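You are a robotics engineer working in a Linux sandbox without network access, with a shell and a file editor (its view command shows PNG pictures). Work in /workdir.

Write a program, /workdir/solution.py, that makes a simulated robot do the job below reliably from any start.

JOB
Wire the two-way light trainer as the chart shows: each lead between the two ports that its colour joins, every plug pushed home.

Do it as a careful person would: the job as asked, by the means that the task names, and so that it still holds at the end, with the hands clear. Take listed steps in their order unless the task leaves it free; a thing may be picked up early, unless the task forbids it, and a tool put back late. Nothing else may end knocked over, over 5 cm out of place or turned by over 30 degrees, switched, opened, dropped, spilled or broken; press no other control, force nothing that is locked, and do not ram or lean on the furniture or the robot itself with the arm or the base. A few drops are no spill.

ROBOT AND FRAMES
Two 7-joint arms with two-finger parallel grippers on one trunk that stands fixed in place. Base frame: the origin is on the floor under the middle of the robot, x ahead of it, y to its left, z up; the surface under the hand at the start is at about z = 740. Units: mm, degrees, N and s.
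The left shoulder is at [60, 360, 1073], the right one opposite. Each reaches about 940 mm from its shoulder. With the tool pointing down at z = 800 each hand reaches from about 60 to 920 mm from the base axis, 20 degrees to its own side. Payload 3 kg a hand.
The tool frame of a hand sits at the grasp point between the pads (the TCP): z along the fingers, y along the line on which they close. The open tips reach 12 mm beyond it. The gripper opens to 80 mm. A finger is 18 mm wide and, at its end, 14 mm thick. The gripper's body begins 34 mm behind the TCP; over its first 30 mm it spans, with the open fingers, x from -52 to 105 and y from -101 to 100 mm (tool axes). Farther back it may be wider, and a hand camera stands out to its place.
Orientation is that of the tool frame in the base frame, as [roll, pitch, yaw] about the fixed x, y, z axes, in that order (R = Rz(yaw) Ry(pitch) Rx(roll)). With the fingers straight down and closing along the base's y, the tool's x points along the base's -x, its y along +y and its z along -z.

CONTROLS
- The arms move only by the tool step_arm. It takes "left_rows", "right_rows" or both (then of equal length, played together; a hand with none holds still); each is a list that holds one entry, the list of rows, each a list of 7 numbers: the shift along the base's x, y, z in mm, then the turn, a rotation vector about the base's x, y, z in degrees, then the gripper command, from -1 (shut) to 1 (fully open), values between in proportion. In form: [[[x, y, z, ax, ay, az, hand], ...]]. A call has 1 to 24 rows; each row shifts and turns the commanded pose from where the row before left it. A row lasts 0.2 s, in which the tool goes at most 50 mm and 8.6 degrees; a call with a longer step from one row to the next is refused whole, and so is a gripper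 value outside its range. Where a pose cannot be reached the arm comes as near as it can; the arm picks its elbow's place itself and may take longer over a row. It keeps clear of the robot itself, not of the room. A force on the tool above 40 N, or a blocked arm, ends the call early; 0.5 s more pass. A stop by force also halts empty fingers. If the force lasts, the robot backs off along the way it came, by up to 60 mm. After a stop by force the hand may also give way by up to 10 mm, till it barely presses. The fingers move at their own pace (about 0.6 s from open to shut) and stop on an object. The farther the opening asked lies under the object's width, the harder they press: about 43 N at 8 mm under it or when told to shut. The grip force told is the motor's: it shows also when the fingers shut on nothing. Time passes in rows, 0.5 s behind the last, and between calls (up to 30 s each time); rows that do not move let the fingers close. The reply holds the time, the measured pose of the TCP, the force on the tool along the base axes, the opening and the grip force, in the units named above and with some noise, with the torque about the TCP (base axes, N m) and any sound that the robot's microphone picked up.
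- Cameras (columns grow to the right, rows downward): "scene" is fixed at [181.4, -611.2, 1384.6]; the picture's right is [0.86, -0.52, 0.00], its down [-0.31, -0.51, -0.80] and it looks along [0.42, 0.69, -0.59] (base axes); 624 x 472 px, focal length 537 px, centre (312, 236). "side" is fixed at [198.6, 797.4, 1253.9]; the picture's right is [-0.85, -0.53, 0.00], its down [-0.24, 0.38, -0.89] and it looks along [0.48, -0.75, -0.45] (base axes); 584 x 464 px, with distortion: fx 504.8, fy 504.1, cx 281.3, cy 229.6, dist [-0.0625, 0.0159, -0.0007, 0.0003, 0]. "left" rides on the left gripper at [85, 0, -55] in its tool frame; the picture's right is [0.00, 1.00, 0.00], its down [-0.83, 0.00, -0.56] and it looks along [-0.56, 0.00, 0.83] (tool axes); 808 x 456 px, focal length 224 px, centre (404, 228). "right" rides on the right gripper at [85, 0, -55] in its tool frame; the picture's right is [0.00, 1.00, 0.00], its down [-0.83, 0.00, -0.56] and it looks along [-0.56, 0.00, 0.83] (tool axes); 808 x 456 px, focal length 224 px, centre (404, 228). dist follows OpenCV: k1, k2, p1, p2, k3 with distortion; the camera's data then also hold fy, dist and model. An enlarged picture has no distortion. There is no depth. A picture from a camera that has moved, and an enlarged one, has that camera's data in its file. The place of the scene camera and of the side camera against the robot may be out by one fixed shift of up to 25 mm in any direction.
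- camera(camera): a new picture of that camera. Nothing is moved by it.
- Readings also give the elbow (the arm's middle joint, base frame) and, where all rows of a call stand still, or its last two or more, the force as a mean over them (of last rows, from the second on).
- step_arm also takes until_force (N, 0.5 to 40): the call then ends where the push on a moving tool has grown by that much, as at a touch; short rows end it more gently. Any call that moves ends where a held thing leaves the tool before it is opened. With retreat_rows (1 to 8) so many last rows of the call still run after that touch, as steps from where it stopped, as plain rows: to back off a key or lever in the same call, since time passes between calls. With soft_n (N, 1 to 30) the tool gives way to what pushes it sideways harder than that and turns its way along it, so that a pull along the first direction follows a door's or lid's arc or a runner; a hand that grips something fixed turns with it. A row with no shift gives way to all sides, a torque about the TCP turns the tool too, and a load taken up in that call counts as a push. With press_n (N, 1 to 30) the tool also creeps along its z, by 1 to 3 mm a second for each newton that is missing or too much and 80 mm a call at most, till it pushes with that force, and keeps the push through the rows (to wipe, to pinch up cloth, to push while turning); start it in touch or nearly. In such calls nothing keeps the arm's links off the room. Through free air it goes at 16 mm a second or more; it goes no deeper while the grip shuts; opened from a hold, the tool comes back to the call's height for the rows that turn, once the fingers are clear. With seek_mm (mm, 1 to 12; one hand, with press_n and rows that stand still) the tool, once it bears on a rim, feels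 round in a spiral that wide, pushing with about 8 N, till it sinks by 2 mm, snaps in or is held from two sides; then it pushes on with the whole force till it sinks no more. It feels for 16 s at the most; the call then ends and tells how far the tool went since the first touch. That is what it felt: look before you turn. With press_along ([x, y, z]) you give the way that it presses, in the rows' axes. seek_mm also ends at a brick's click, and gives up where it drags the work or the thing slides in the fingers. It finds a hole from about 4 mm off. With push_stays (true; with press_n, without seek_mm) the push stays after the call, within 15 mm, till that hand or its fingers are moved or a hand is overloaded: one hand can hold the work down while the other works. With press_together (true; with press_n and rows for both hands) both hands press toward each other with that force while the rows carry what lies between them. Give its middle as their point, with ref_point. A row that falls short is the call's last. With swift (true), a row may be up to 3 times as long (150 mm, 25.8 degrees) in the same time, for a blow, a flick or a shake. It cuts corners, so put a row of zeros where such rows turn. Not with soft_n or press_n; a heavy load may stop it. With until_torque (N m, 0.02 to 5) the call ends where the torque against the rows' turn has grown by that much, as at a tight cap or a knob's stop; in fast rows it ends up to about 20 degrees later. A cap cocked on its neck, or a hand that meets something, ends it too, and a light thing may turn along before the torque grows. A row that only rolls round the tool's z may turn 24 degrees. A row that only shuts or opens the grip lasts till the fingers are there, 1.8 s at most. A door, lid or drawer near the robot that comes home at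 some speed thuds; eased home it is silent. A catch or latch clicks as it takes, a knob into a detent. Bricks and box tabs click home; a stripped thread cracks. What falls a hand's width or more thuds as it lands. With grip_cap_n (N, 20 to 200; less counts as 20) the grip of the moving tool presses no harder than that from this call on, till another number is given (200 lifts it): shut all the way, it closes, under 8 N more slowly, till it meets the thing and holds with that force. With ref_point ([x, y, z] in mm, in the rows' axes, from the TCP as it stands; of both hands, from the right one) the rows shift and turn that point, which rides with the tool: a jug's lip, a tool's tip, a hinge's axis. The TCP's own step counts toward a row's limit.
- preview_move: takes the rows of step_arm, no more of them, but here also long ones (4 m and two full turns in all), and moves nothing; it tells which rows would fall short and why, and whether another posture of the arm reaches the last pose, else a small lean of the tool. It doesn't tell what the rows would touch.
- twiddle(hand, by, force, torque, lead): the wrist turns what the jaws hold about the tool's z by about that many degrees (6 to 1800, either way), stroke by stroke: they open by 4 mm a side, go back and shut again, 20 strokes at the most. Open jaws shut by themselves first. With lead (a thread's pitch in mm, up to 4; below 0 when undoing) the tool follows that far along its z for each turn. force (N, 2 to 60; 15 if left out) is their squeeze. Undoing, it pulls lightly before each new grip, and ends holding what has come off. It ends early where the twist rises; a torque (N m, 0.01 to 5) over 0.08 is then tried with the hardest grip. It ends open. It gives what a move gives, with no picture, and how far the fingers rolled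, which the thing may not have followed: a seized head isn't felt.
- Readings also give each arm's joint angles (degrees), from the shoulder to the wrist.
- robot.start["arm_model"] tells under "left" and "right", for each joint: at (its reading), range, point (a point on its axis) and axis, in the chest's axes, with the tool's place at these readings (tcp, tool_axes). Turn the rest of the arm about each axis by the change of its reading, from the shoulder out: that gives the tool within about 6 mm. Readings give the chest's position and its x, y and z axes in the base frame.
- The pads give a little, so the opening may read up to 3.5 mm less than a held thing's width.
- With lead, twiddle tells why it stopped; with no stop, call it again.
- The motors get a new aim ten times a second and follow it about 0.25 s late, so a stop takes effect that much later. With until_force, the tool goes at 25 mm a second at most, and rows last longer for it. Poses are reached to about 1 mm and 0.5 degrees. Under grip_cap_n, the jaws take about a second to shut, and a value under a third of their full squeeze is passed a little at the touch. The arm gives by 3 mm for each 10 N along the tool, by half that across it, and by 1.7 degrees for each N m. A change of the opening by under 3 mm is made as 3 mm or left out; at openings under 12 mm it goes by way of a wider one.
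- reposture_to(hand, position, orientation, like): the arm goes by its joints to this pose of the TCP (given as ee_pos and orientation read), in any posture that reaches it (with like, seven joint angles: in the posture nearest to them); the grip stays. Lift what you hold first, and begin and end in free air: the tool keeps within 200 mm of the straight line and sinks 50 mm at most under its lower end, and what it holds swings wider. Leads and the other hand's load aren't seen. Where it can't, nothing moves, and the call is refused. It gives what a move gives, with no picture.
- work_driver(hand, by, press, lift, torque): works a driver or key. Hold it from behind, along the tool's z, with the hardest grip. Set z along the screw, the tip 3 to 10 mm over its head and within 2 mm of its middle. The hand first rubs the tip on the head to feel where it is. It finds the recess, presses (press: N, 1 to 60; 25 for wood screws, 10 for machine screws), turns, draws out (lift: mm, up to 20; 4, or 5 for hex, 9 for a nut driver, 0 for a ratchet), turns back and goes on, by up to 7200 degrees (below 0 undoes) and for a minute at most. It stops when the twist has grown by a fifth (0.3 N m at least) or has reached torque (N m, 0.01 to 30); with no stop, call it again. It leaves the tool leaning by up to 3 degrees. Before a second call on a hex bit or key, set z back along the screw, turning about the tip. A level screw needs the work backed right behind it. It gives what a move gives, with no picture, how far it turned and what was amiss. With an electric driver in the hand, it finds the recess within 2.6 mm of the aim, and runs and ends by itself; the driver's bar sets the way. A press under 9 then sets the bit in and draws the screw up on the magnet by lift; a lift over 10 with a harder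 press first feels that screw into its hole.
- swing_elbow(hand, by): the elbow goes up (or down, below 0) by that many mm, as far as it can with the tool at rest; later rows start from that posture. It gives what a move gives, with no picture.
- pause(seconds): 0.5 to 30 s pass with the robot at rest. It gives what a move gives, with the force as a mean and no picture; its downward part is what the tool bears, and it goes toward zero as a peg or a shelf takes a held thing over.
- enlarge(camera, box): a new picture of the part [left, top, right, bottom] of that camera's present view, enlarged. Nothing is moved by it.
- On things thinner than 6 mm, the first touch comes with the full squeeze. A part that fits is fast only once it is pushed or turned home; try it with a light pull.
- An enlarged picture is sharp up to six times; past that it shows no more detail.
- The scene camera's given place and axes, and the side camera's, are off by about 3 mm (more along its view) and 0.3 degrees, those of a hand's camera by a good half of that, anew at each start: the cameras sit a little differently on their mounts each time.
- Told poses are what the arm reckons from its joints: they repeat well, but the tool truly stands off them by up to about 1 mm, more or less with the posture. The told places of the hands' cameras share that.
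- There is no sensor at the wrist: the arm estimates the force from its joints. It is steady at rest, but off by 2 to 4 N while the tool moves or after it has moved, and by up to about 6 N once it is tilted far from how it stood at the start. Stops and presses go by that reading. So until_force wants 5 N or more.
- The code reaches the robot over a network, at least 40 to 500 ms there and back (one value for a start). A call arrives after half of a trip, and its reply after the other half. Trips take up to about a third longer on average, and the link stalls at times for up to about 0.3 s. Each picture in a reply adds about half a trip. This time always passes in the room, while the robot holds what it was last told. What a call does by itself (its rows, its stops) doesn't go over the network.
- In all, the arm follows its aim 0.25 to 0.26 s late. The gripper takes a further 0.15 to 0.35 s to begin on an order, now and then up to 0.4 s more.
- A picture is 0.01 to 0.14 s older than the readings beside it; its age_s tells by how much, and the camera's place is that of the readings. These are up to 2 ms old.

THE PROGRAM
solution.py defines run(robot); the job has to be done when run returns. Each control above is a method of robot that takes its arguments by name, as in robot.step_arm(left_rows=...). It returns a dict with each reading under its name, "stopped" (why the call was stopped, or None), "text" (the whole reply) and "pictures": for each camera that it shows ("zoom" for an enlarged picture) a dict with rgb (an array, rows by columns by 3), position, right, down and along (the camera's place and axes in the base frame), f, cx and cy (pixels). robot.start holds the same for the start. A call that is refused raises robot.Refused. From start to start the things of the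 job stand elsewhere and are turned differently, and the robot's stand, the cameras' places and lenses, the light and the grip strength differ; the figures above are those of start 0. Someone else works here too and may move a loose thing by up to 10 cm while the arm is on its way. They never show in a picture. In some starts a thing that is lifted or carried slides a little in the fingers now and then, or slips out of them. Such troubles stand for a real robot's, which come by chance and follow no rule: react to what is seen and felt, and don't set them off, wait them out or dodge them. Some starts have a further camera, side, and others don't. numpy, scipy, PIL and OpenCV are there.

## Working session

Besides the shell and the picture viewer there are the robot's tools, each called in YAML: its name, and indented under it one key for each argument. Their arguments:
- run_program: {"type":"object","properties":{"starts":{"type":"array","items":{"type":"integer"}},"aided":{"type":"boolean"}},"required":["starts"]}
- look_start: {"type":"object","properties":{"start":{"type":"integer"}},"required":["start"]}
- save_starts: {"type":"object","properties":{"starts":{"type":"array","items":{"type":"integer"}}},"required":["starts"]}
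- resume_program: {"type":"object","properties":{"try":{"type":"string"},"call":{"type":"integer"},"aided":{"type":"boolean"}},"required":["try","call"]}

Start 0 reads:
clock: 0.0
left_ee_pos: [513.3, 250.7, 1057.7]
left_orientation: [-180.0, 0.1, 180.0]
left_contact_force: [0.0, 0.0, 0.0]
left_moment: [0.0, 0.0, 0.0]
left_grip_width: 80.0
left_finger_force: 0.1
left_joint angles: [7.0, -13.1, 6.4, 135.2, 1.7, 57.8, 12.2]
left_elbow: [66.9, 349.9, 1398.8]
right_ee_pos: [562.9, -204.2, 1077.2]
right_orientation: [180.0, 0.0, 180.0]
right_contact_force: [0.0, 0.0, 0.0]
right_moment: [0.0, 0.0, 0.0]
right_grip_width: 80.0
right_finger_force: 0.1
right_joint angles: [12.2, -3.9, 4.9, 122.2, 0.4, 61.6, 16.9]
right_elbow: [118.0, -340.1, 1394.1]
chest position: [0.0, 0.1, 1073.1]
chest axes: [[1.0, 0.0004, 0.0], [-0.0004, 1.0, 0.0], [0.0, 0.0, 1.0]]
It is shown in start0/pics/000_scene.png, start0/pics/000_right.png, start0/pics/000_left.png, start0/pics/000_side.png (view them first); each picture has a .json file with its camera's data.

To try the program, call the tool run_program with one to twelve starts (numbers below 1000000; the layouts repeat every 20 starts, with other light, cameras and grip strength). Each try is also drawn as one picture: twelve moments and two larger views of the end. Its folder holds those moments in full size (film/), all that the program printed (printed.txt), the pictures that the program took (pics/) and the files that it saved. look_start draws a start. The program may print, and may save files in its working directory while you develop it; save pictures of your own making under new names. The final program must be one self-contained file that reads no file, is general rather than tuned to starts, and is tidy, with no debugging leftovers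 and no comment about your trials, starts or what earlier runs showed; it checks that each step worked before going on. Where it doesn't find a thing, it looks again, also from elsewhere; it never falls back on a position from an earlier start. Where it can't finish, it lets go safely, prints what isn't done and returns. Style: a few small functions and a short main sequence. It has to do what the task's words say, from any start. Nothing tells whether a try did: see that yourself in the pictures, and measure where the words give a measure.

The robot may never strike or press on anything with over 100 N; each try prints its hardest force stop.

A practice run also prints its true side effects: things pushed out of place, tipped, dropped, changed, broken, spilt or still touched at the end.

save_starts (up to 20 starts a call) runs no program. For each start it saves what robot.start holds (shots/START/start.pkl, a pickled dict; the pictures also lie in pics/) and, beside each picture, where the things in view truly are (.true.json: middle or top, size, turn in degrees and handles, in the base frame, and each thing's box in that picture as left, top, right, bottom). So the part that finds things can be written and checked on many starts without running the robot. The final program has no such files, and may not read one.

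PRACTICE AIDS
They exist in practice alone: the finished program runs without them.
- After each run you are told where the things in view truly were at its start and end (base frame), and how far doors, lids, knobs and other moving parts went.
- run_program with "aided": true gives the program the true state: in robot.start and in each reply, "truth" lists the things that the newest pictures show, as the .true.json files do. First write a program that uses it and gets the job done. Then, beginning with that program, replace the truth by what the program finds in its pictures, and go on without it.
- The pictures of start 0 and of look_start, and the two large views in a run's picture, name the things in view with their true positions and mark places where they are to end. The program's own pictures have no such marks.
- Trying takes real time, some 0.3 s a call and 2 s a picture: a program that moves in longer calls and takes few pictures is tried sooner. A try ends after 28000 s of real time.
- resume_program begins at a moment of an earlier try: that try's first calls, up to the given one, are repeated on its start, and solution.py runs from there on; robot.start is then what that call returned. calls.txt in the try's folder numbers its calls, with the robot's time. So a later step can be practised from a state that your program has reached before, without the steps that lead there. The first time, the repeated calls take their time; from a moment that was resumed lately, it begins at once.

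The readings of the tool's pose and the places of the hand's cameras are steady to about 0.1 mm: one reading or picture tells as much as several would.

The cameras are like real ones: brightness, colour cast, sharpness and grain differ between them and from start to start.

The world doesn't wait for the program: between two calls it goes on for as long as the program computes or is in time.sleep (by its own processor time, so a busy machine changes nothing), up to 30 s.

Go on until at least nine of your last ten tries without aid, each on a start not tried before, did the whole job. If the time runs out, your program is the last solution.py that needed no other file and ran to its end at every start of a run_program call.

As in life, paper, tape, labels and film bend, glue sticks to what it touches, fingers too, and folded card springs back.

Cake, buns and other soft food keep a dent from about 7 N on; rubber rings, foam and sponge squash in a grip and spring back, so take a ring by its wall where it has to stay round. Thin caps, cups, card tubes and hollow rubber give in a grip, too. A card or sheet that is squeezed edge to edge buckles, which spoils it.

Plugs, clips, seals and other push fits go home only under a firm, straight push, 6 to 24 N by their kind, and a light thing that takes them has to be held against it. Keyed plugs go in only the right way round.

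```bash
cd /workdir && ls -laR . | head -50 && for f in start0/pics/*.json; do echo $f; cat $f; echo; done; nproc; free -g; python3 -V; pip list 2>/dev/null
```

```text
.:
total 16
drwxr-xr-x  4 agent agent 4096 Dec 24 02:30 .
drwxr-xr-x 22 root  root  4096 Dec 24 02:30 ..
drwxr-xr-x  2 agent agent 4096 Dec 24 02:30 pics
drwxr-xr-x  3 agent agent 4096 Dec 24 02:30 start0

./pics:
total 8
drwxr-xr-x 2 agent agent 4096 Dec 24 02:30 .
drwxr-xr-x 4 agent agent 4096 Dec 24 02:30 ..

./start0:
total 12
drwxr-xr-x 3 agent agent 4096 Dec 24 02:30 .
drwxr-xr-x 4 agent agent 4096 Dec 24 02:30 ..
drwxr-xr-x 2 agent agent 4096 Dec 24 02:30 pics

./start0/pics:
total 1744
drwxr-xr-x 2 agent agent   4096 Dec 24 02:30 .
drwxr-xr-x 3 agent agent   4096 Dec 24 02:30 ..
-rw-r--r-- 1 agent agent    194 Jan  1  1970 000_left.json
-rw-r--r-- 1 agent agent 506909 Jan  1  1970 000_left.png
-rw-r--r-- 1 agent agent    190 Jan  1  1970 000_right.json
-rw-r--r-- 1 agent agent 415386 Jan  1  1970 000_right.png
-rw-r--r-- 1 agent agent    196 Jan  1  1970 000_scene.json
-rw-r--r-- 1 agent agent 464553 Jan  1  1970 000_scene.png
-rw-r--r-- 1 agent agent    276 Jan  1  1970 000_side.json
-rw-r--r-- 1 agent agent 368200 Jan  1  1970 000_side.png
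start0/pics/000_left.json
{"position": [428.5, 250.4, 1112.2], "right": [0.0006, 1.0, -0.0015], "down": [0.8262, 0.0004, 0.5633], "along": [0.5633, -0.0016, -0.8262], "f": 224.2, "cx": 404.0, "cy": 228.0, "age_s": 0.078}
start0/pics/000_right.json
{"position": [477.7, -205.2, 1132.4], "right": [0.0, 1.0, -0.0008], "down": [0.8268, 0.0004, 0.5625], "along": [0.5625, -0.0006, -0.8268], "f": 224.2, "cx": 404.0, "cy": 228.0, "age_s": 0.1}
start0/pics/000_scene.json
{"position": [181.4, -611.2, 1384.6], "right": [0.8552, -0.5184, 0.0], "down": [-0.308, -0.5081, -0.8043], "along": [0.4169, 0.6878, -0.5942], "f": 536.8, "cx": 312.0, "cy": 236.0, "age_s": 0.094}
start0/pics/000_side.json
{"position": [198.6, 797.4, 1253.9], "right": [-0.8453, -0.5343, 0.0], "down": [-0.2429, 0.3843, -0.8907], "along": [0.4759, -0.7529, -0.4546], "f": 504.8, "cx": 281.3, "cy": 229.6, "fy": 504.1, "dist": [-0.0625, 0.0159, -0.0007, 0.0003, 0], "model": "radial", "age_s": 0.092}
2
               total        used        free      shared  buff/cache   available
Mem:               3           0           3           0           0           3
Swap:              0           0           0
Python 3.13.15
```

View /workdir/start0/pics/000_scene.png

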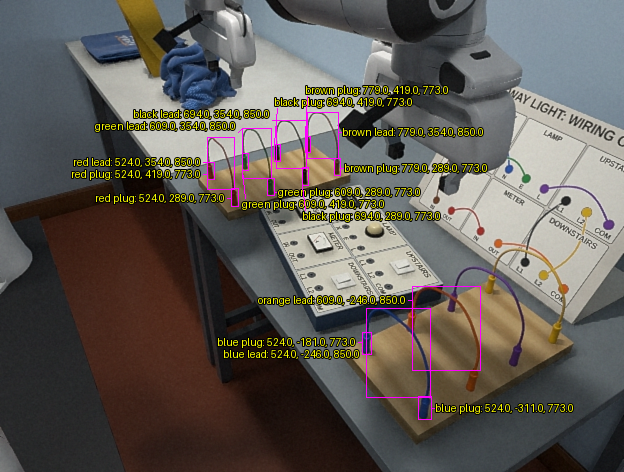

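View /workdir/start0/pics/000_right.png

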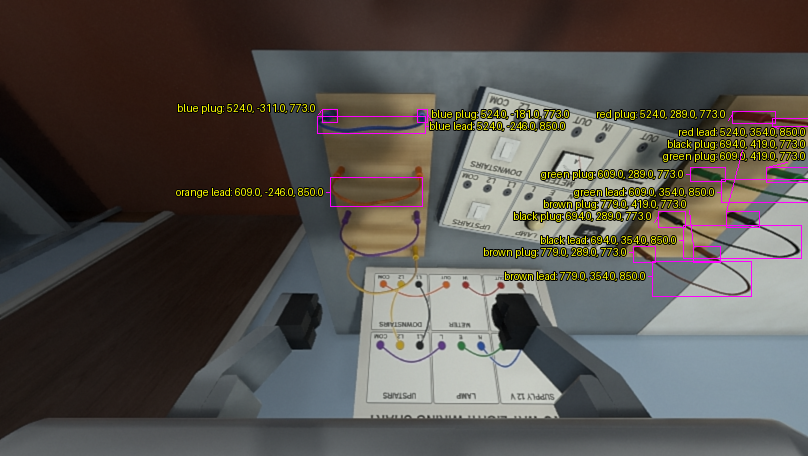

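View /workdir/start0/pics/000_left.png

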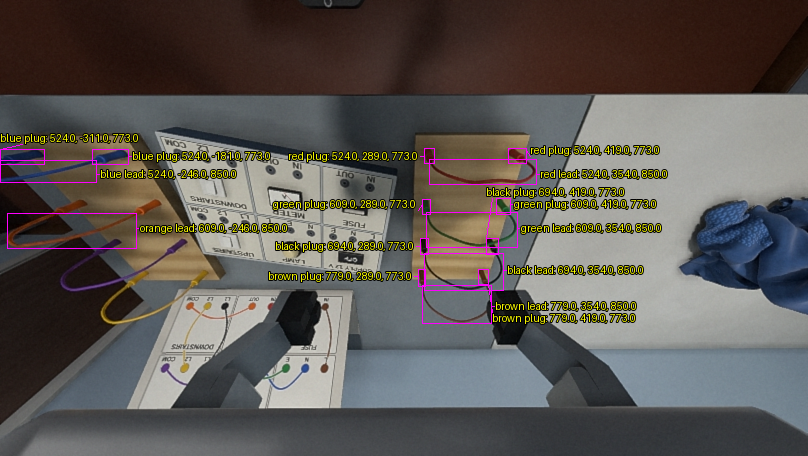

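View /workdir/start0/pics/000_side.png

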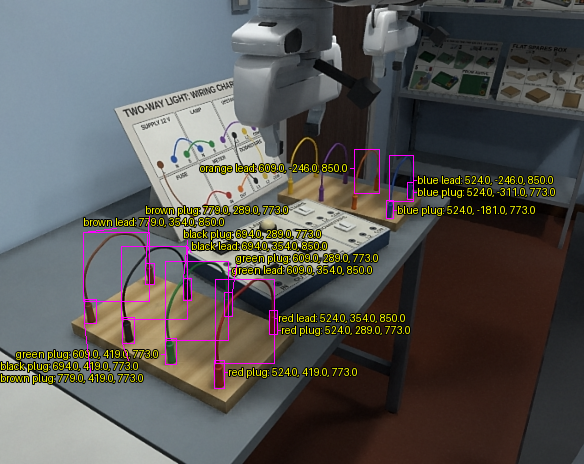

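save_starts:
  starts: [0,1,2,3,4,5,6,7,8,9,10,11,12,13,14,15,16,17,18,19]

```text
shots/0: start.pkl, pics/000_scene.true.json, pics/000_right.true.json, pics/000_left.true.json, pics/000_side.true.json
shots/1: start.pkl, pics/000_scene.true.json, pics/000_right.true.json, pics/000_left.true.json, pics/000_side.true.json
shots/2: start.pkl, pics/000_scene.true.json, pics/000_right.true.json, pics/000_left.true.json, pics/000_side.true.json
shots/3: start.pkl, pics/000_scene.true.json, pics/000_right.true.json, pics/000_left.true.json, pics/000_side.true.json
shots/4: start.pkl, pics/000_scene.true.json, pics/000_right.true.json, pics/000_left.true.json, pics/000_side.true.json
shots/5: start.pkl, pics/000_scene.true.json, pics/000_right.true.json, pics/000_left.true.json, pics/000_side.true.json
shots/6: start.pkl, pics/000_scene.true.json, pics/000_right.true.json, pics/000_left.true.json, pics/000_side.true.json
shots/7: start.pkl, pics/000_scene.true.json, pics/000_right.true.json, pics/000_left.true.json, pics/000_side.true.json
shots/8: start.pkl, pics/000_scene.true.json, pics/000_right.true.json, pics/000_left.true.json, pics/000_side.true.json
shots/9: start.pkl, pics/000_scene.true.json, pics/000_right.true.json, pics/000_left.true.json, pics/000_side.true.json
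shots/10: start.pkl, pics/000_scene.true.json, pics/000_right.true.json, pics/000_left.true.json, pics/000_side.true.json
shots/11: start.pkl, pics/000_scene.true.json, pics/000_right.true.json, pics/000_left.true.json, pics/000_side.true.json
shots/12: start.pkl, pics/000_scene.true.json, pics/000_right.true.json, pics/000_left.true.json, pics/000_side.true.json
shots/13: start.pkl, pics/000_scene.true.json, pics/000_right.true.json, pics/000_left.true.json, pics/000_side.true.json
shots/14: start.pkl, pics/000_scene.true.json, pics/000_right.true.json, pics/000_left.true.json, pics/000_side.true.json
shots/15: start.pkl, pics/000_scene.true.json, pics/000_right.true.json, pics/000_left.true.json, pics/000_side.true.json
shots/16: start.pkl, pics/000_scene.true.json, pics/000_right.true.json, pics/000_left.true.json, pics/000_side.true.json
shots/17: start.pkl, pics/000_scene.true.json, pics/000_right.true.json, pics/000_left.true.json, pics/000_side.true.json
shots/18: start.pkl, pics/000_scene.true.json, pics/000_right.true.json, pics/000_left.true.json, pics/000_side.true.json
shots/19: start.pkl, pics/000_scene.true.json, pics/000_right.true.json, pics/000_left.true.json, pics/000_side.true.json
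```

```bash
cd /workdir && ls -R shots | head -40; python3 -c "
import numpy, scipy, cv2, PIL; print(numpy.__version__, scipy.__version__, cv2.__version__, PIL.__version__)"; fc-list | head
```

```text
shots:
0
1
10
11
12
13
14
15
16
17
18
19
2
3
4
5
6
7
8
9

shots/0:
pics
start.pkl

shots/0/pics:
000_left.json
000_left.png
000_left.true.json
000_right.json
000_right.png
000_right.true.json
000_scene.json
000_scene.png
000_scene.true.json
000_side.json
000_side.png
000_side.true.json

2.3.5 1.16.1 4.12.0 12.3.0bash: fc-list: command not found
```

```bash
cd /workdir && python3 -c "
import pickle
d=pickle.load(open('shots/0/start.pkl','rb'))
for k,v in d.items():
    if k=='pictures':
        for c,p in v.items(): print(c,{a:(b if a!='rgb' else b.shape) for a,b in p.items()})
    else: print(k,':',v)
"; for c in scene right; do echo; cat shots/0/pics/000_$c.true.json; done
```

```text
stopped : None
text : clock: 0.0
left_ee_pos: [513.3, 250.7, 1057.7]
left_orientation: [-180.0, 0.1, 180.0]
left_contact_force: [0.0, 0.0, 0.0]
left_moment: [0.0, 0.0, 0.0]
left_grip_width: 80.0
left_finger_force: 0.1
left_joint angles: [7.0, -13.1, 6.4, 135.2, 1.7, 57.8, 12.2]
left_elbow: [66.9, 349.9, 1398.8]
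right_ee_pos: [562.9, -204.2, 1077.2]
right_orientation: [180.0, 0.0, 180.0]
right_contact_force: [0.0, 0.0, 0.0]
right_moment: [0.0, 0.0, 0.0]
right_grip_width: 80.0
right_finger_force: 0.1
right_joint angles: [12.2, -3.9, 4.9, 122.2, 0.4, 61.6, 16.9]
right_elbow: [118.0, -340.1, 1394.1]
chest position: [0.0, 0.1, 1073.1]
chest axes: [[1.0, 0.0004, 0.0], [-0.0004, 1.0, 0.0], [0.0, 0.0, 1.0]]
clock : 0.0
left_ee_pos : [513.3, 250.7, 1057.7]
left_orientation : [-180.0, 0.1, 180.0]
left_contact_force : [0.0, 0.0, 0.0]
left_moment : [0.0, 0.0, 0.0]
left_grip_width : 80.0
left_finger_force : 0.1
left_joint angles : [7.0, -13.1, 6.4, 135.2, 1.7, 57.8, 12.2]
left_elbow : [66.9, 349.9, 1398.8]
right_ee_pos : [562.9, -204.2, 1077.2]
right_orientation : [180.0, 0.0, 180.0]
right_contact_force : [0.0, 0.0, 0.0]
right_moment : [0.0, 0.0, 0.0]
right_grip_width : 80.0
right_finger_force : 0.1
right_joint angles : [12.2, -3.9, 4.9, 122.2, 0.4, 61.6, 16.9]
right_elbow : [118.0, -340.1, 1394.1]
chest position : [0.0, 0.1, 1073.1]
chest axes : [[1.0, 0.0004, 0.0], [-0.0004, 1.0, 0.0], [0.0, 0.0, 1.0]]
scene {'position': array([ 181.4, -611.2, 1384.6]), 'right': array([ 0.8552, -0.5184,  0.    ]), 'down': array([-0.308 , -0.5081, -0.8043]), 'along': array([ 0.4169,  0.6878, -0.5942]), 'f': 536.8, 'cx': 312.0, 'cy': 236.0, 'age_s': 0.094, 'rgb': (472, 624, 3)}
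right {'position': array([ 477.7, -205.2, 1132.4]), 'right': array([ 0.e+00,  1.e+00, -8.e-04]), 'down': array([8.268e-01, 4.000e-04, 5.625e-01]), 'along': array([ 5.625e-01, -6.000e-04, -8.268e-01]), 'f': 224.2, 'cx': 404.0, 'cy': 228.0, 'age_s': 0.1, 'rgb': (456, 808, 3)}
left {'position': array([ 428.5,  250.4, 1112.2]), 'right': array([ 6.0e-04,  1.0e+00, -1.5e-03]), 'down': array([8.262e-01, 4.000e-04, 5.633e-01]), 'along': array([ 0.5633, -0.0016, -0.8262]), 'f': 224.2, 'cx': 404.0, 'cy': 228.0, 'age_s': 0.078, 'rgb': (456, 808, 3)}
side {'position': array([ 198.6,  797.4, 1253.9]), 'right': array([-0.8453, -0.5343,  0.    ]), 'down': array([-0.2429,  0.3843, -0.8907]), 'along': array([ 0.4759, -0.7529, -0.4546]), 'f': 504.8, 'cx': 281.3, 'cy': 229.6, 'fy': 504.1, 'dist': array([-0.0625,  0.0159, -0.0007,  0.0003,  0.    ]), 'model': 'radial', 'age_s': 0.092, 'rgb': (464, 584, 3)}
arm_model : {'left': {'at': [6.97, -13.08, 6.36, 135.18, 1.71, 57.76, 12.25], 'range': [[-164.0, 164.0], [-99.0, 99.0], [-164.0, 164.0], [6.0, 174.0], [-164.0, 164.0], [-33.0, 179.0], [-209.0, 119.0]], 'point': [[60.0, 360.0, 0.0], [60.0, 360.0, 0.0], [-11.0, 368.7, 307.8], [67.2, 349.9, 326.4], [427.2, 269.2, 191.7], [427.2, 269.2, 191.7], [513.3, 250.4, 84.8]], 'axis': [[0.0, 0.0, -1.0], [0.1213, 0.9926, 0.0], [0.2246, -0.0274, -0.9741], [0.2277, 0.9734, 0.0251], [-0.8272, 0.1798, 0.5324], [0.2123, 0.9772, -0.0002], [-0.0011, 0.0004, 1.0]], 'slides': [False, False, False, False, False, False, False], 'tcp': [513.4, 250.4, -15.2], 'tool_axes': [[-1.0, 0.0001, -0.0011], [0.0001, 1.0, -0.0004], [0.0011, -0.0004, -1.0]]}, 'right': {'at': [12.17, -3.86, 4.93, 122.18, 0.36, 61.65, 16.91], 'range': [[-164.0, 164.0], [-99.0, 99.0], [-164.0, 164.0], [6.0, 174.0], [-164.0, 164.0], [-33.0, 179.0],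 [-209.0, 119.0]], 'point': [[60.0, -360.0, 0.0], [60.0, -360.0, 0.0], [39.2, -364.5, 315.3], [117.9, -340.3, 320.8], [478.5, -230.0, 211.1], [478.5, -230.0, 211.1], [562.8, -204.4, 104.2]], 'axis': [[0.0, 0.0, 1.0], [-0.2109, 0.9775, 0.0], [-0.0658, -0.0142, 0.9977], [-0.294, 0.9558, -0.0058], [0.8421, 0.2561, -0.4747], [-0.2911, 0.9567, -0.0002], [0.0003, -0.0001, -1.0]], 'slides': [False, False, False, False, False, False, False], 'tcp': [562.8, -204.4, 4.2], 'tool_axes': [[-1.0, -0.0003, -0.0003], [-0.0003, 1.0, -0.0001], [0.0003, -0.0001, -1.0]]}}

{"time_s": 0.0, "things": [{"name": "red lead", "centre": [524.0, 354.0, 850.0], "corners": [[524.0, 419.0, 809.0], [524.0, 289.0, 809.0], [524.0, 289.0, 809.0], [524.0, 419.0, 809.0]], "top_z": 882.0, "box": [207, 137, 234, 189]}, {"name": "red plug", "centre": [524.0, 419.0, 773.0], "size": [12.0, 12.0, 58.0], "yaw": -90.0, "tilt": 0, "foot_top_z": [744.0, 802.0], "box": [207, 162, 214, 179]}, {"name": "red plug", "centre": [524.0, 289.0, 773.0], "size": [12.0, 12.0, 58.0], "yaw": -90.0, "tilt": 0, "foot_top_z": [744.0, 802.0], "box": [231, 188, 238, 206]}, {"name": "green lead", "centre": [609.0, 354.0, 850.0], "corners": [[609.0, 419.0, 809.0], [609.0, 289.0, 809.0], [609.0, 289.0, 809.0], [609.0, 419.0, 809.0]], "top_z": 882.0, "box": [242, 128, 271, 178]}, {"name": "green plug", "centre": [609.0, 419.0, 773.0], "size": [12.0, 12.0, 58.0], "yaw": -90.0, "tilt": 0, "foot_top_z": [744.0, 802.0], "box": [242, 153, 248, 170]}, {"name": "green plug", "centre": [609.0, 289.0, 773.0], "size": [12.0, 12.0, 58.0], "yaw": -90.0, "tilt": 0, "foot_top_z": [744.0, 802.0], "box": [267, 178, 274, 195]}, {"name": "black lead", "centre": [694.0, 354.0, 850.0], "corners": [[694.0, 419.0, 809.0], [694.0, 289.0, 809.0], [694.0, 289.0, 809.0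], [694.0, 419.0, 809.0]], "top_z": 882.0, "box": [276, 120, 306, 168]}, {"name": "black plug", "centre": [694.0, 419.0, 773.0], "size": [12.0, 12.0, 58.0], "yaw": -90.0, "tilt": 0, "foot_top_z": [744.0, 802.0], "box": [274, 144, 280, 161]}, {"name": "black plug", "centre": [694.0, 289.0, 773.0], "size": [12.0, 12.0, 58.0], "yaw": -90.0, "tilt": 0, "foot_top_z": [744.0, 802.0], "box": [302, 167, 308, 185]}, {"name": "brown lead", "centre": [779.0, 354.0, 850.0], "corners": [[779.0, 419.0, 809.0], [779.0, 289.0, 809.0], [779.0, 289.0, 809.0], [779.0, 419.0, 809.0]], "top_z": 882.0, "box": [307, 112, 338, 158]}, {"name": "brown plug", "centre": [779.0, 419.0, 773.0], "size": [12.0, 12.0, 58.0], "yaw": -90.0, "tilt": 0, "foot_top_z": [744.0, 802.0], "box": [305, 136, 310, 152]}, {"name": "brown plug", "centre": [779.0, 289.0, 773.0], "size": [12.0, 12.0, 58.0], "yaw": -90.0, "tilt": 0, "foot_top_z": [744.0, 802.0], "box": [334, 158, 340, 175]}, {"name": "blue lead", "centre": [524.0, -246.0, 850.0], "corners": [[524.0, -181.0, 809.0], [524.0, -311.0, 809.0], [524.0, -311.0, 809.0], [524.0, -181.0, 809.0]], "top_z": 882.0, "box": [366, 308, 430, 397]}, {"name": "blue plug", "centre": [524.0, -181.0, 773.0], "size": [12.0, 12.0, 58.0], "yaw": -90.0, "tilt": 0, "foot_top_z": [744.0, 802.0], "box": [362, 332, 371, 354]}, {"name": "blue plug", "centre": [524.0, -311.0, 773.0], "size": [12.0, 12.0, 58.0], "yaw": -90.0, "tilt": 0, "foot_top_z": [744.0, 802.0], "box": [418, 396, 431, 419]}, {"name": "orange lead", "centre": [609.0, -246.0, 850.0], "corners": [[609.0, -181.0, 809.0], [609.0, -311.0, 809.0], [609.0, -311.0, 809.0], [609.0, -181.0, 809.0]], "top_z": 882.0, "box": [412, 286, 480, 370]}]}
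{"time_s": 0.0, "things": [{"name": "red lead", "centre": [524.0, 354.0, 850.0], "corners": [[524.0, 419.0, 809.0], [524.0, 289.0, 809.0], [524.0, 289.0, 809.0], [524.0, 419.0, 809.0]], "top_z": 882.0, "box": [772, 118, 808, 126]}, {"name": "red plug", "centre": [524.0, 419.0, 773.0], "size": [12.0, 12.0, 58.0], "yaw": -90.0, "tilt": 0, "foot_top_z": [744.0, 802.0]}, {"name": "red plug", "centre": [524.0, 289.0, 773.0], "size": [12.0, 12.0, 58.0], "yaw": -90.0, "tilt": 0, "foot_top_z": [744.0, 802.0], "box": [732, 111, 775, 123]}, {"name": "green lead", "centre": [609.0, 354.0, 850.0], "corners": [[609.0, 419.0, 809.0], [609.0, 289.0, 809.0], [609.0, 289.0, 809.0], [609.0, 419.0, 809.0]], "top_z": 882.0, "box": [721, 179, 808, 202]}, {"name": "green plug", "centre": [609.0, 419.0, 773.0], "size": [12.0, 12.0, 58.0], "yaw": -90.0, "tilt": 0, "foot_top_z": [744.0, 802.0], "box": [766, 167, 808, 182]}, {"name": "green plug", "centre": [609.0, 289.0, 773.0], "size": [12.0, 12.0, 58.0], "yaw": -90.0, "tilt": 0, "foot_top_z": [744.0, 802.0], "box": [690, 167, 725, 181]}, {"name": "black lead", "centre": [694.0, 354.0, 850.0], "corners": [[694.0, 419.0, 809.0], [694.0, 289.0, 809.0], [694.0, 289.0, 809.0], [694.0, 419.0, 809.0]], "top_z": 882.0, "box": [683, 225, 801, 258]}, {"name": "black plug", "centre": [694.0, 419.0, 773.0], "size": [12.0, 12.0, 58.0], "yaw": -90.0, "tilt": 0, "foot_top_z": [744.0, 802.0], "box": [726, 211, 759, 227]}, {"name": "black plug", "centre": [694.0, 289.0, 773.0], "size": [12.0, 12.0, 58.0], "yaw": -90.0, "tilt": 0, "foot_top_z": [744.0, 802.0], "box": [658, 211, 685, 227]}, {"name": "brown lead", "centre": [779.0, 354.0, 850.0], "corners": [[779.0, 419.0, 809.0], [779.0, 289.0, 809.0], [779.0, 289.0, 809.0], [779.0, 419.0, 809.0]], "top_z": 882.0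, "box": [652, 261, 751, 296]}, {"name": "brown plug", "centre": [779.0, 419.0, 773.0], "size": [12.0, 12.0, 58.0], "yaw": -90.0, "tilt": 0, "foot_top_z": [744.0, 802.0], "box": [693, 246, 720, 262]}, {"name": "brown plug", "centre": [779.0, 289.0, 773.0], "size": [12.0, 12.0, 58.0], "yaw": -90.0, "tilt": 0, "foot_top_z": [744.0, 802.0], "box": [633, 246, 655, 262]}, {"name": "blue lead", "centre": [524.0, -246.0, 850.0], "corners": [[524.0, -181.0, 809.0], [524.0, -311.0, 809.0], [524.0, -311.0, 809.0], [524.0, -181.0, 809.0]], "top_z": 882.0, "box": [317, 116, 425, 133]}, {"name": "blue plug", "centre": [524.0, -181.0, 773.0], "size": [12.0, 12.0, 58.0], "yaw": -90.0, "tilt": 0, "foot_top_z": [744.0, 802.0], "box": [417, 109, 427, 122]}, {"name": "blue plug", "centre": [524.0, -311.0, 773.0], "size": [12.0, 12.0, 58.0], "yaw": -90.0, "tilt": 0, "foot_top_z": [744.0, 802.0], "box": [322, 109, 337, 122]}, {"name": "orange lead", "centre": [609.0, -246.0, 850.0], "corners": [[609.0, -181.0, 809.0], [609.0, -311.0, 809.0], [609.0, -311.0, 809.0], [609.0, -181.0, 809.0]], "top_z": 882.0, "box": [330, 177, 422, 206]}]}
```

```bash
cd /workdir && mkdir -p tmp && cat > tmp/mont.py <<'E'
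import pickle,cv2,numpy as np
for c in ['scene','left','right']:
  for g in range(0,20,10):
    ims=[]
    for s in range(g,g+10):
        d=pickle.load(open(f'shots/{s}/start.pkl','rb'))
        im=d['pictures'][c]['rgb'][:,:,::-1].copy()
        im=cv2.resize(im,(624,472) if c=='scene' else (640,360),interpolation=cv2.INTER_AREA)
        cv2.putText(im,str(s),(5,25),0,1,(0,255,255),2)
        ims.append(im)
    ims+= [ims[0]*0]*2
    cv2.imwrite(f'tmp/m_{c}_{g}.jpg',np.vstack([np.hstack(ims[i:i+3]) for i in range(0,12,3)]),[1,90])
for s in range(20):
    d=pickle.load(open(f'shots/{s}/start.pkl','rb'))
    print(s,d['left_ee_pos'],d['right_ee_pos'],d['chest position'],{c:(p['rgb'].shape[:2],p['f'],'dist' in p) for c,p in d['pictures'].items()},d['pictures']['scene']['position'])
E
python3 tmp/mont.py
```

```text
0 [513.3, 250.7, 1057.7] [562.9, -204.2, 1077.2] [0.0, 0.1, 1073.1] {'scene': ((472, 624), 536.8, False), 'right': ((456, 808), 224.2, False), 'left': ((456, 808), 224.2, False), 'side': ((464, 584), 504.8, True)} [ 181.4 -611.2 1384.6]
1 [571.0, 116.8, 1093.9] [488.6, -340.9, 1072.5] [0.1, -0.0, 1073.1] {'scene': ((472, 624), 505.1, False), 'right': ((456, 808), 224.2, False), 'left': ((456, 808), 224.2, False), 'side': ((464, 584), 593.3, True)} [ 155.6 -828.5 1446.4]
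2 [513.8, 259.5, 1061.0] [545.0, -101.6, 1068.4] [0.0, -0.1, 1073.1] {'scene': ((472, 624), 602.3, False), 'right': ((456, 808), 224.2, False), 'left': ((456, 808), 224.2, False), 'side': ((464, 584), 520.3, True)} [ 212.8  837.7 1195.3]
3 [572.5, 197.4, 1076.9] [531.8, -245.7, 1057.4] [-0.1, 0.1, 1073.0] {'scene': ((472, 624), 578.1, False), 'right': ((456, 808), 224.2, False), 'left': ((456, 808), 224.2, False), 'side': ((464, 584), 476.7, True)} [ 327.3  668.  1402.7]
4 [521.8, 162.7, 1071.4] [564.0, -191.0, 1038.8] [0.2, -0.1, 1073.0] {'scene': ((472, 624), 546.6, False), 'right': ((456, 808), 224.2, False), 'left': ((456, 808), 224.2, False), 'side': ((464, 584), 502.1, True)} [ 129.4 -793.9 1258.1]
5 [617.3, 145.7, 1090.1] [501.6, -223.5, 1031.7] [-0.0, 0.0, 1073.1] {'scene': ((472, 624), 513.3, False), 'right': ((456, 808), 224.2, False), 'left': ((456, 808), 224.2, False), 'side': ((464, 584), 502.2, True)} [ 102.9 -621.9 1429.5]
6 [491.0, 351.9, 1042.6] [531.5, -147.1, 1011.6] [0.1, -0.0, 1073.1] {'scene': ((472, 624), 648.4, False), 'right': ((456, 808), 224.2, False), 'left': ((456, 808), 224.2, False), 'side': ((464, 584), 464.9, True)} [ 605.7 -979.7 1611.9]
7 [634.4, 162.2, 1106.7] [579.6, -243.2, 1075.1] [-0.1, -0.0, 1073.2] {'scene': ((472, 624), 561.6, False), 'right': ((456, 808), 224.2, False), 'left': ((456, 808), 224.2, False), 'side': ((464, 584), 597.9, True)} [ 279.2  587.9 1462.5]
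8 [348.6, 664.8, 1011.9] [634.9, -221.9, 1029.4] [0.0, 0.0, 1072.9] {'scene': ((472, 624), 648.4, False), 'right': ((456, 808), 224.2, False), 'left': ((456, 808), 224.2, False), 'side': ((464, 584), 536.4, True)} [ 409.6  911.7 1579. ]
9 [438.9, 290.2, 1095.8] [568.7, -154.8, 1031.4] [-0.2, 0.0, 1073.0] {'scene': ((472, 624), 574.6, False), 'right': ((456, 808), 224.2, False), 'left': ((456, 808), 224.2, False), 'side': ((464, 584), 500.2, True)} [ 168.6 -589.4 1424.1]
10 [578.4, 341.2, 1076.8] [490.1, -216.4, 1120.0] [-0.1, -0.0, 1073.0] {'scene': ((472, 624), 557.1, False), 'right': ((456, 808), 224.2, False), 'left': ((456, 808), 224.2, False), 'side': ((464, 584), 505.4, True)} [ 416.7   11.6 1805.4]
11 [498.5, 178.8, 1075.0] [527.9, -203.6, 1078.2] [0.1, -0.2, 1072.9] {'scene': ((472, 624), 541.3, False), 'right': ((456, 808), 224.2, False), 'left': ((456, 808), 224.2, False), 'side': ((464, 584), 597.9, True)} [ 296.4  638.8 1460.6]
12 [518.2, 153.8, 1089.4] [637.6, -258.6, 1077.5] [-0.0, 0.0, 1072.9] {'scene': ((472, 624), 638.2, False), 'right': ((456, 808), 224.2, False), 'left': ((456, 808), 224.2, False), 'side': ((464, 584), 496.4, True)} [ 500.1  139.  1802.9]
13 [548.6, 394.6, 1088.2] [639.8, -147.3, 1047.5] [-0.0, 0.1, 1072.9] {'scene': ((472, 624), 609.5, False), 'right': ((456, 808), 224.2, False), 'left': ((456, 808), 224.2, False), 'side': ((464, 584), 509.5, True)} [ 143.7 -601.2 1403.4]
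14 [546.1, 224.0, 1068.2] [540.4, -239.7, 1077.0] [0.1, -0.0, 1073.1] {'scene': ((472, 624), 595.2, False), 'right': ((456, 808), 224.2, False), 'left': ((456, 808), 224.2, False), 'side': ((464, 584), 505.2, True)} [ 780.9    3.9 1810.4]
15 [615.8, 316.6, 1031.4] [577.3, -230.3, 1098.1] [0.1, 0.2, 1073.1] {'scene': ((472, 624), 581.4, False), 'right': ((456, 808), 224.2, False), 'left': ((456, 808), 224.2, False), 'side': ((464, 584), 502.1, True)} [ 221.3  701.  1235. ]
16 [537.2, 140.4, 1039.9] [602.0, -306.4, 1049.7] [0.0, -0.1, 1073.0] {'scene': ((472, 624), 648.4, False), 'right': ((456, 808), 224.2, False), 'left': ((456, 808), 224.2, False), 'side': ((464, 584), 530.5, True)} [ -33.7 -591.2 1417.2]
17 [406.8, 56.5, 1079.8] [509.2, -374.6, 1109.7] [-0.0, 0.0, 1073.1] {'scene': ((472, 624), 555.9, False), 'right': ((456, 808), 224.2, False), 'left': ((456, 808), 224.2, False), 'side': ((464, 584), 511.9, True)} [ 884.8 -113.5 1770.1]
18 [484.8, 179.1, 1030.8] [618.1, -305.4, 1108.1] [0.0, 0.0, 1073.0] {'scene': ((472, 624), 492.0, False), 'right': ((456, 808), 224.2, False), 'left': ((456, 808), 224.2, False), 'side': ((464, 584), 486.3, True)} [ 206.6 -734.4 1457.3]
19 [526.1, 213.0, 1108.8] [445.1, -259.9, 1064.2] [0.1, -0.0, 1073.0] {'scene': ((472, 624), 495.2, False), 'right': ((456, 808), 224.2, False), 'left': ((456, 808), 224.2, False), 'side': ((464, 584), 502.8, True)} [ 527.3 -827.9 1433.2]
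```

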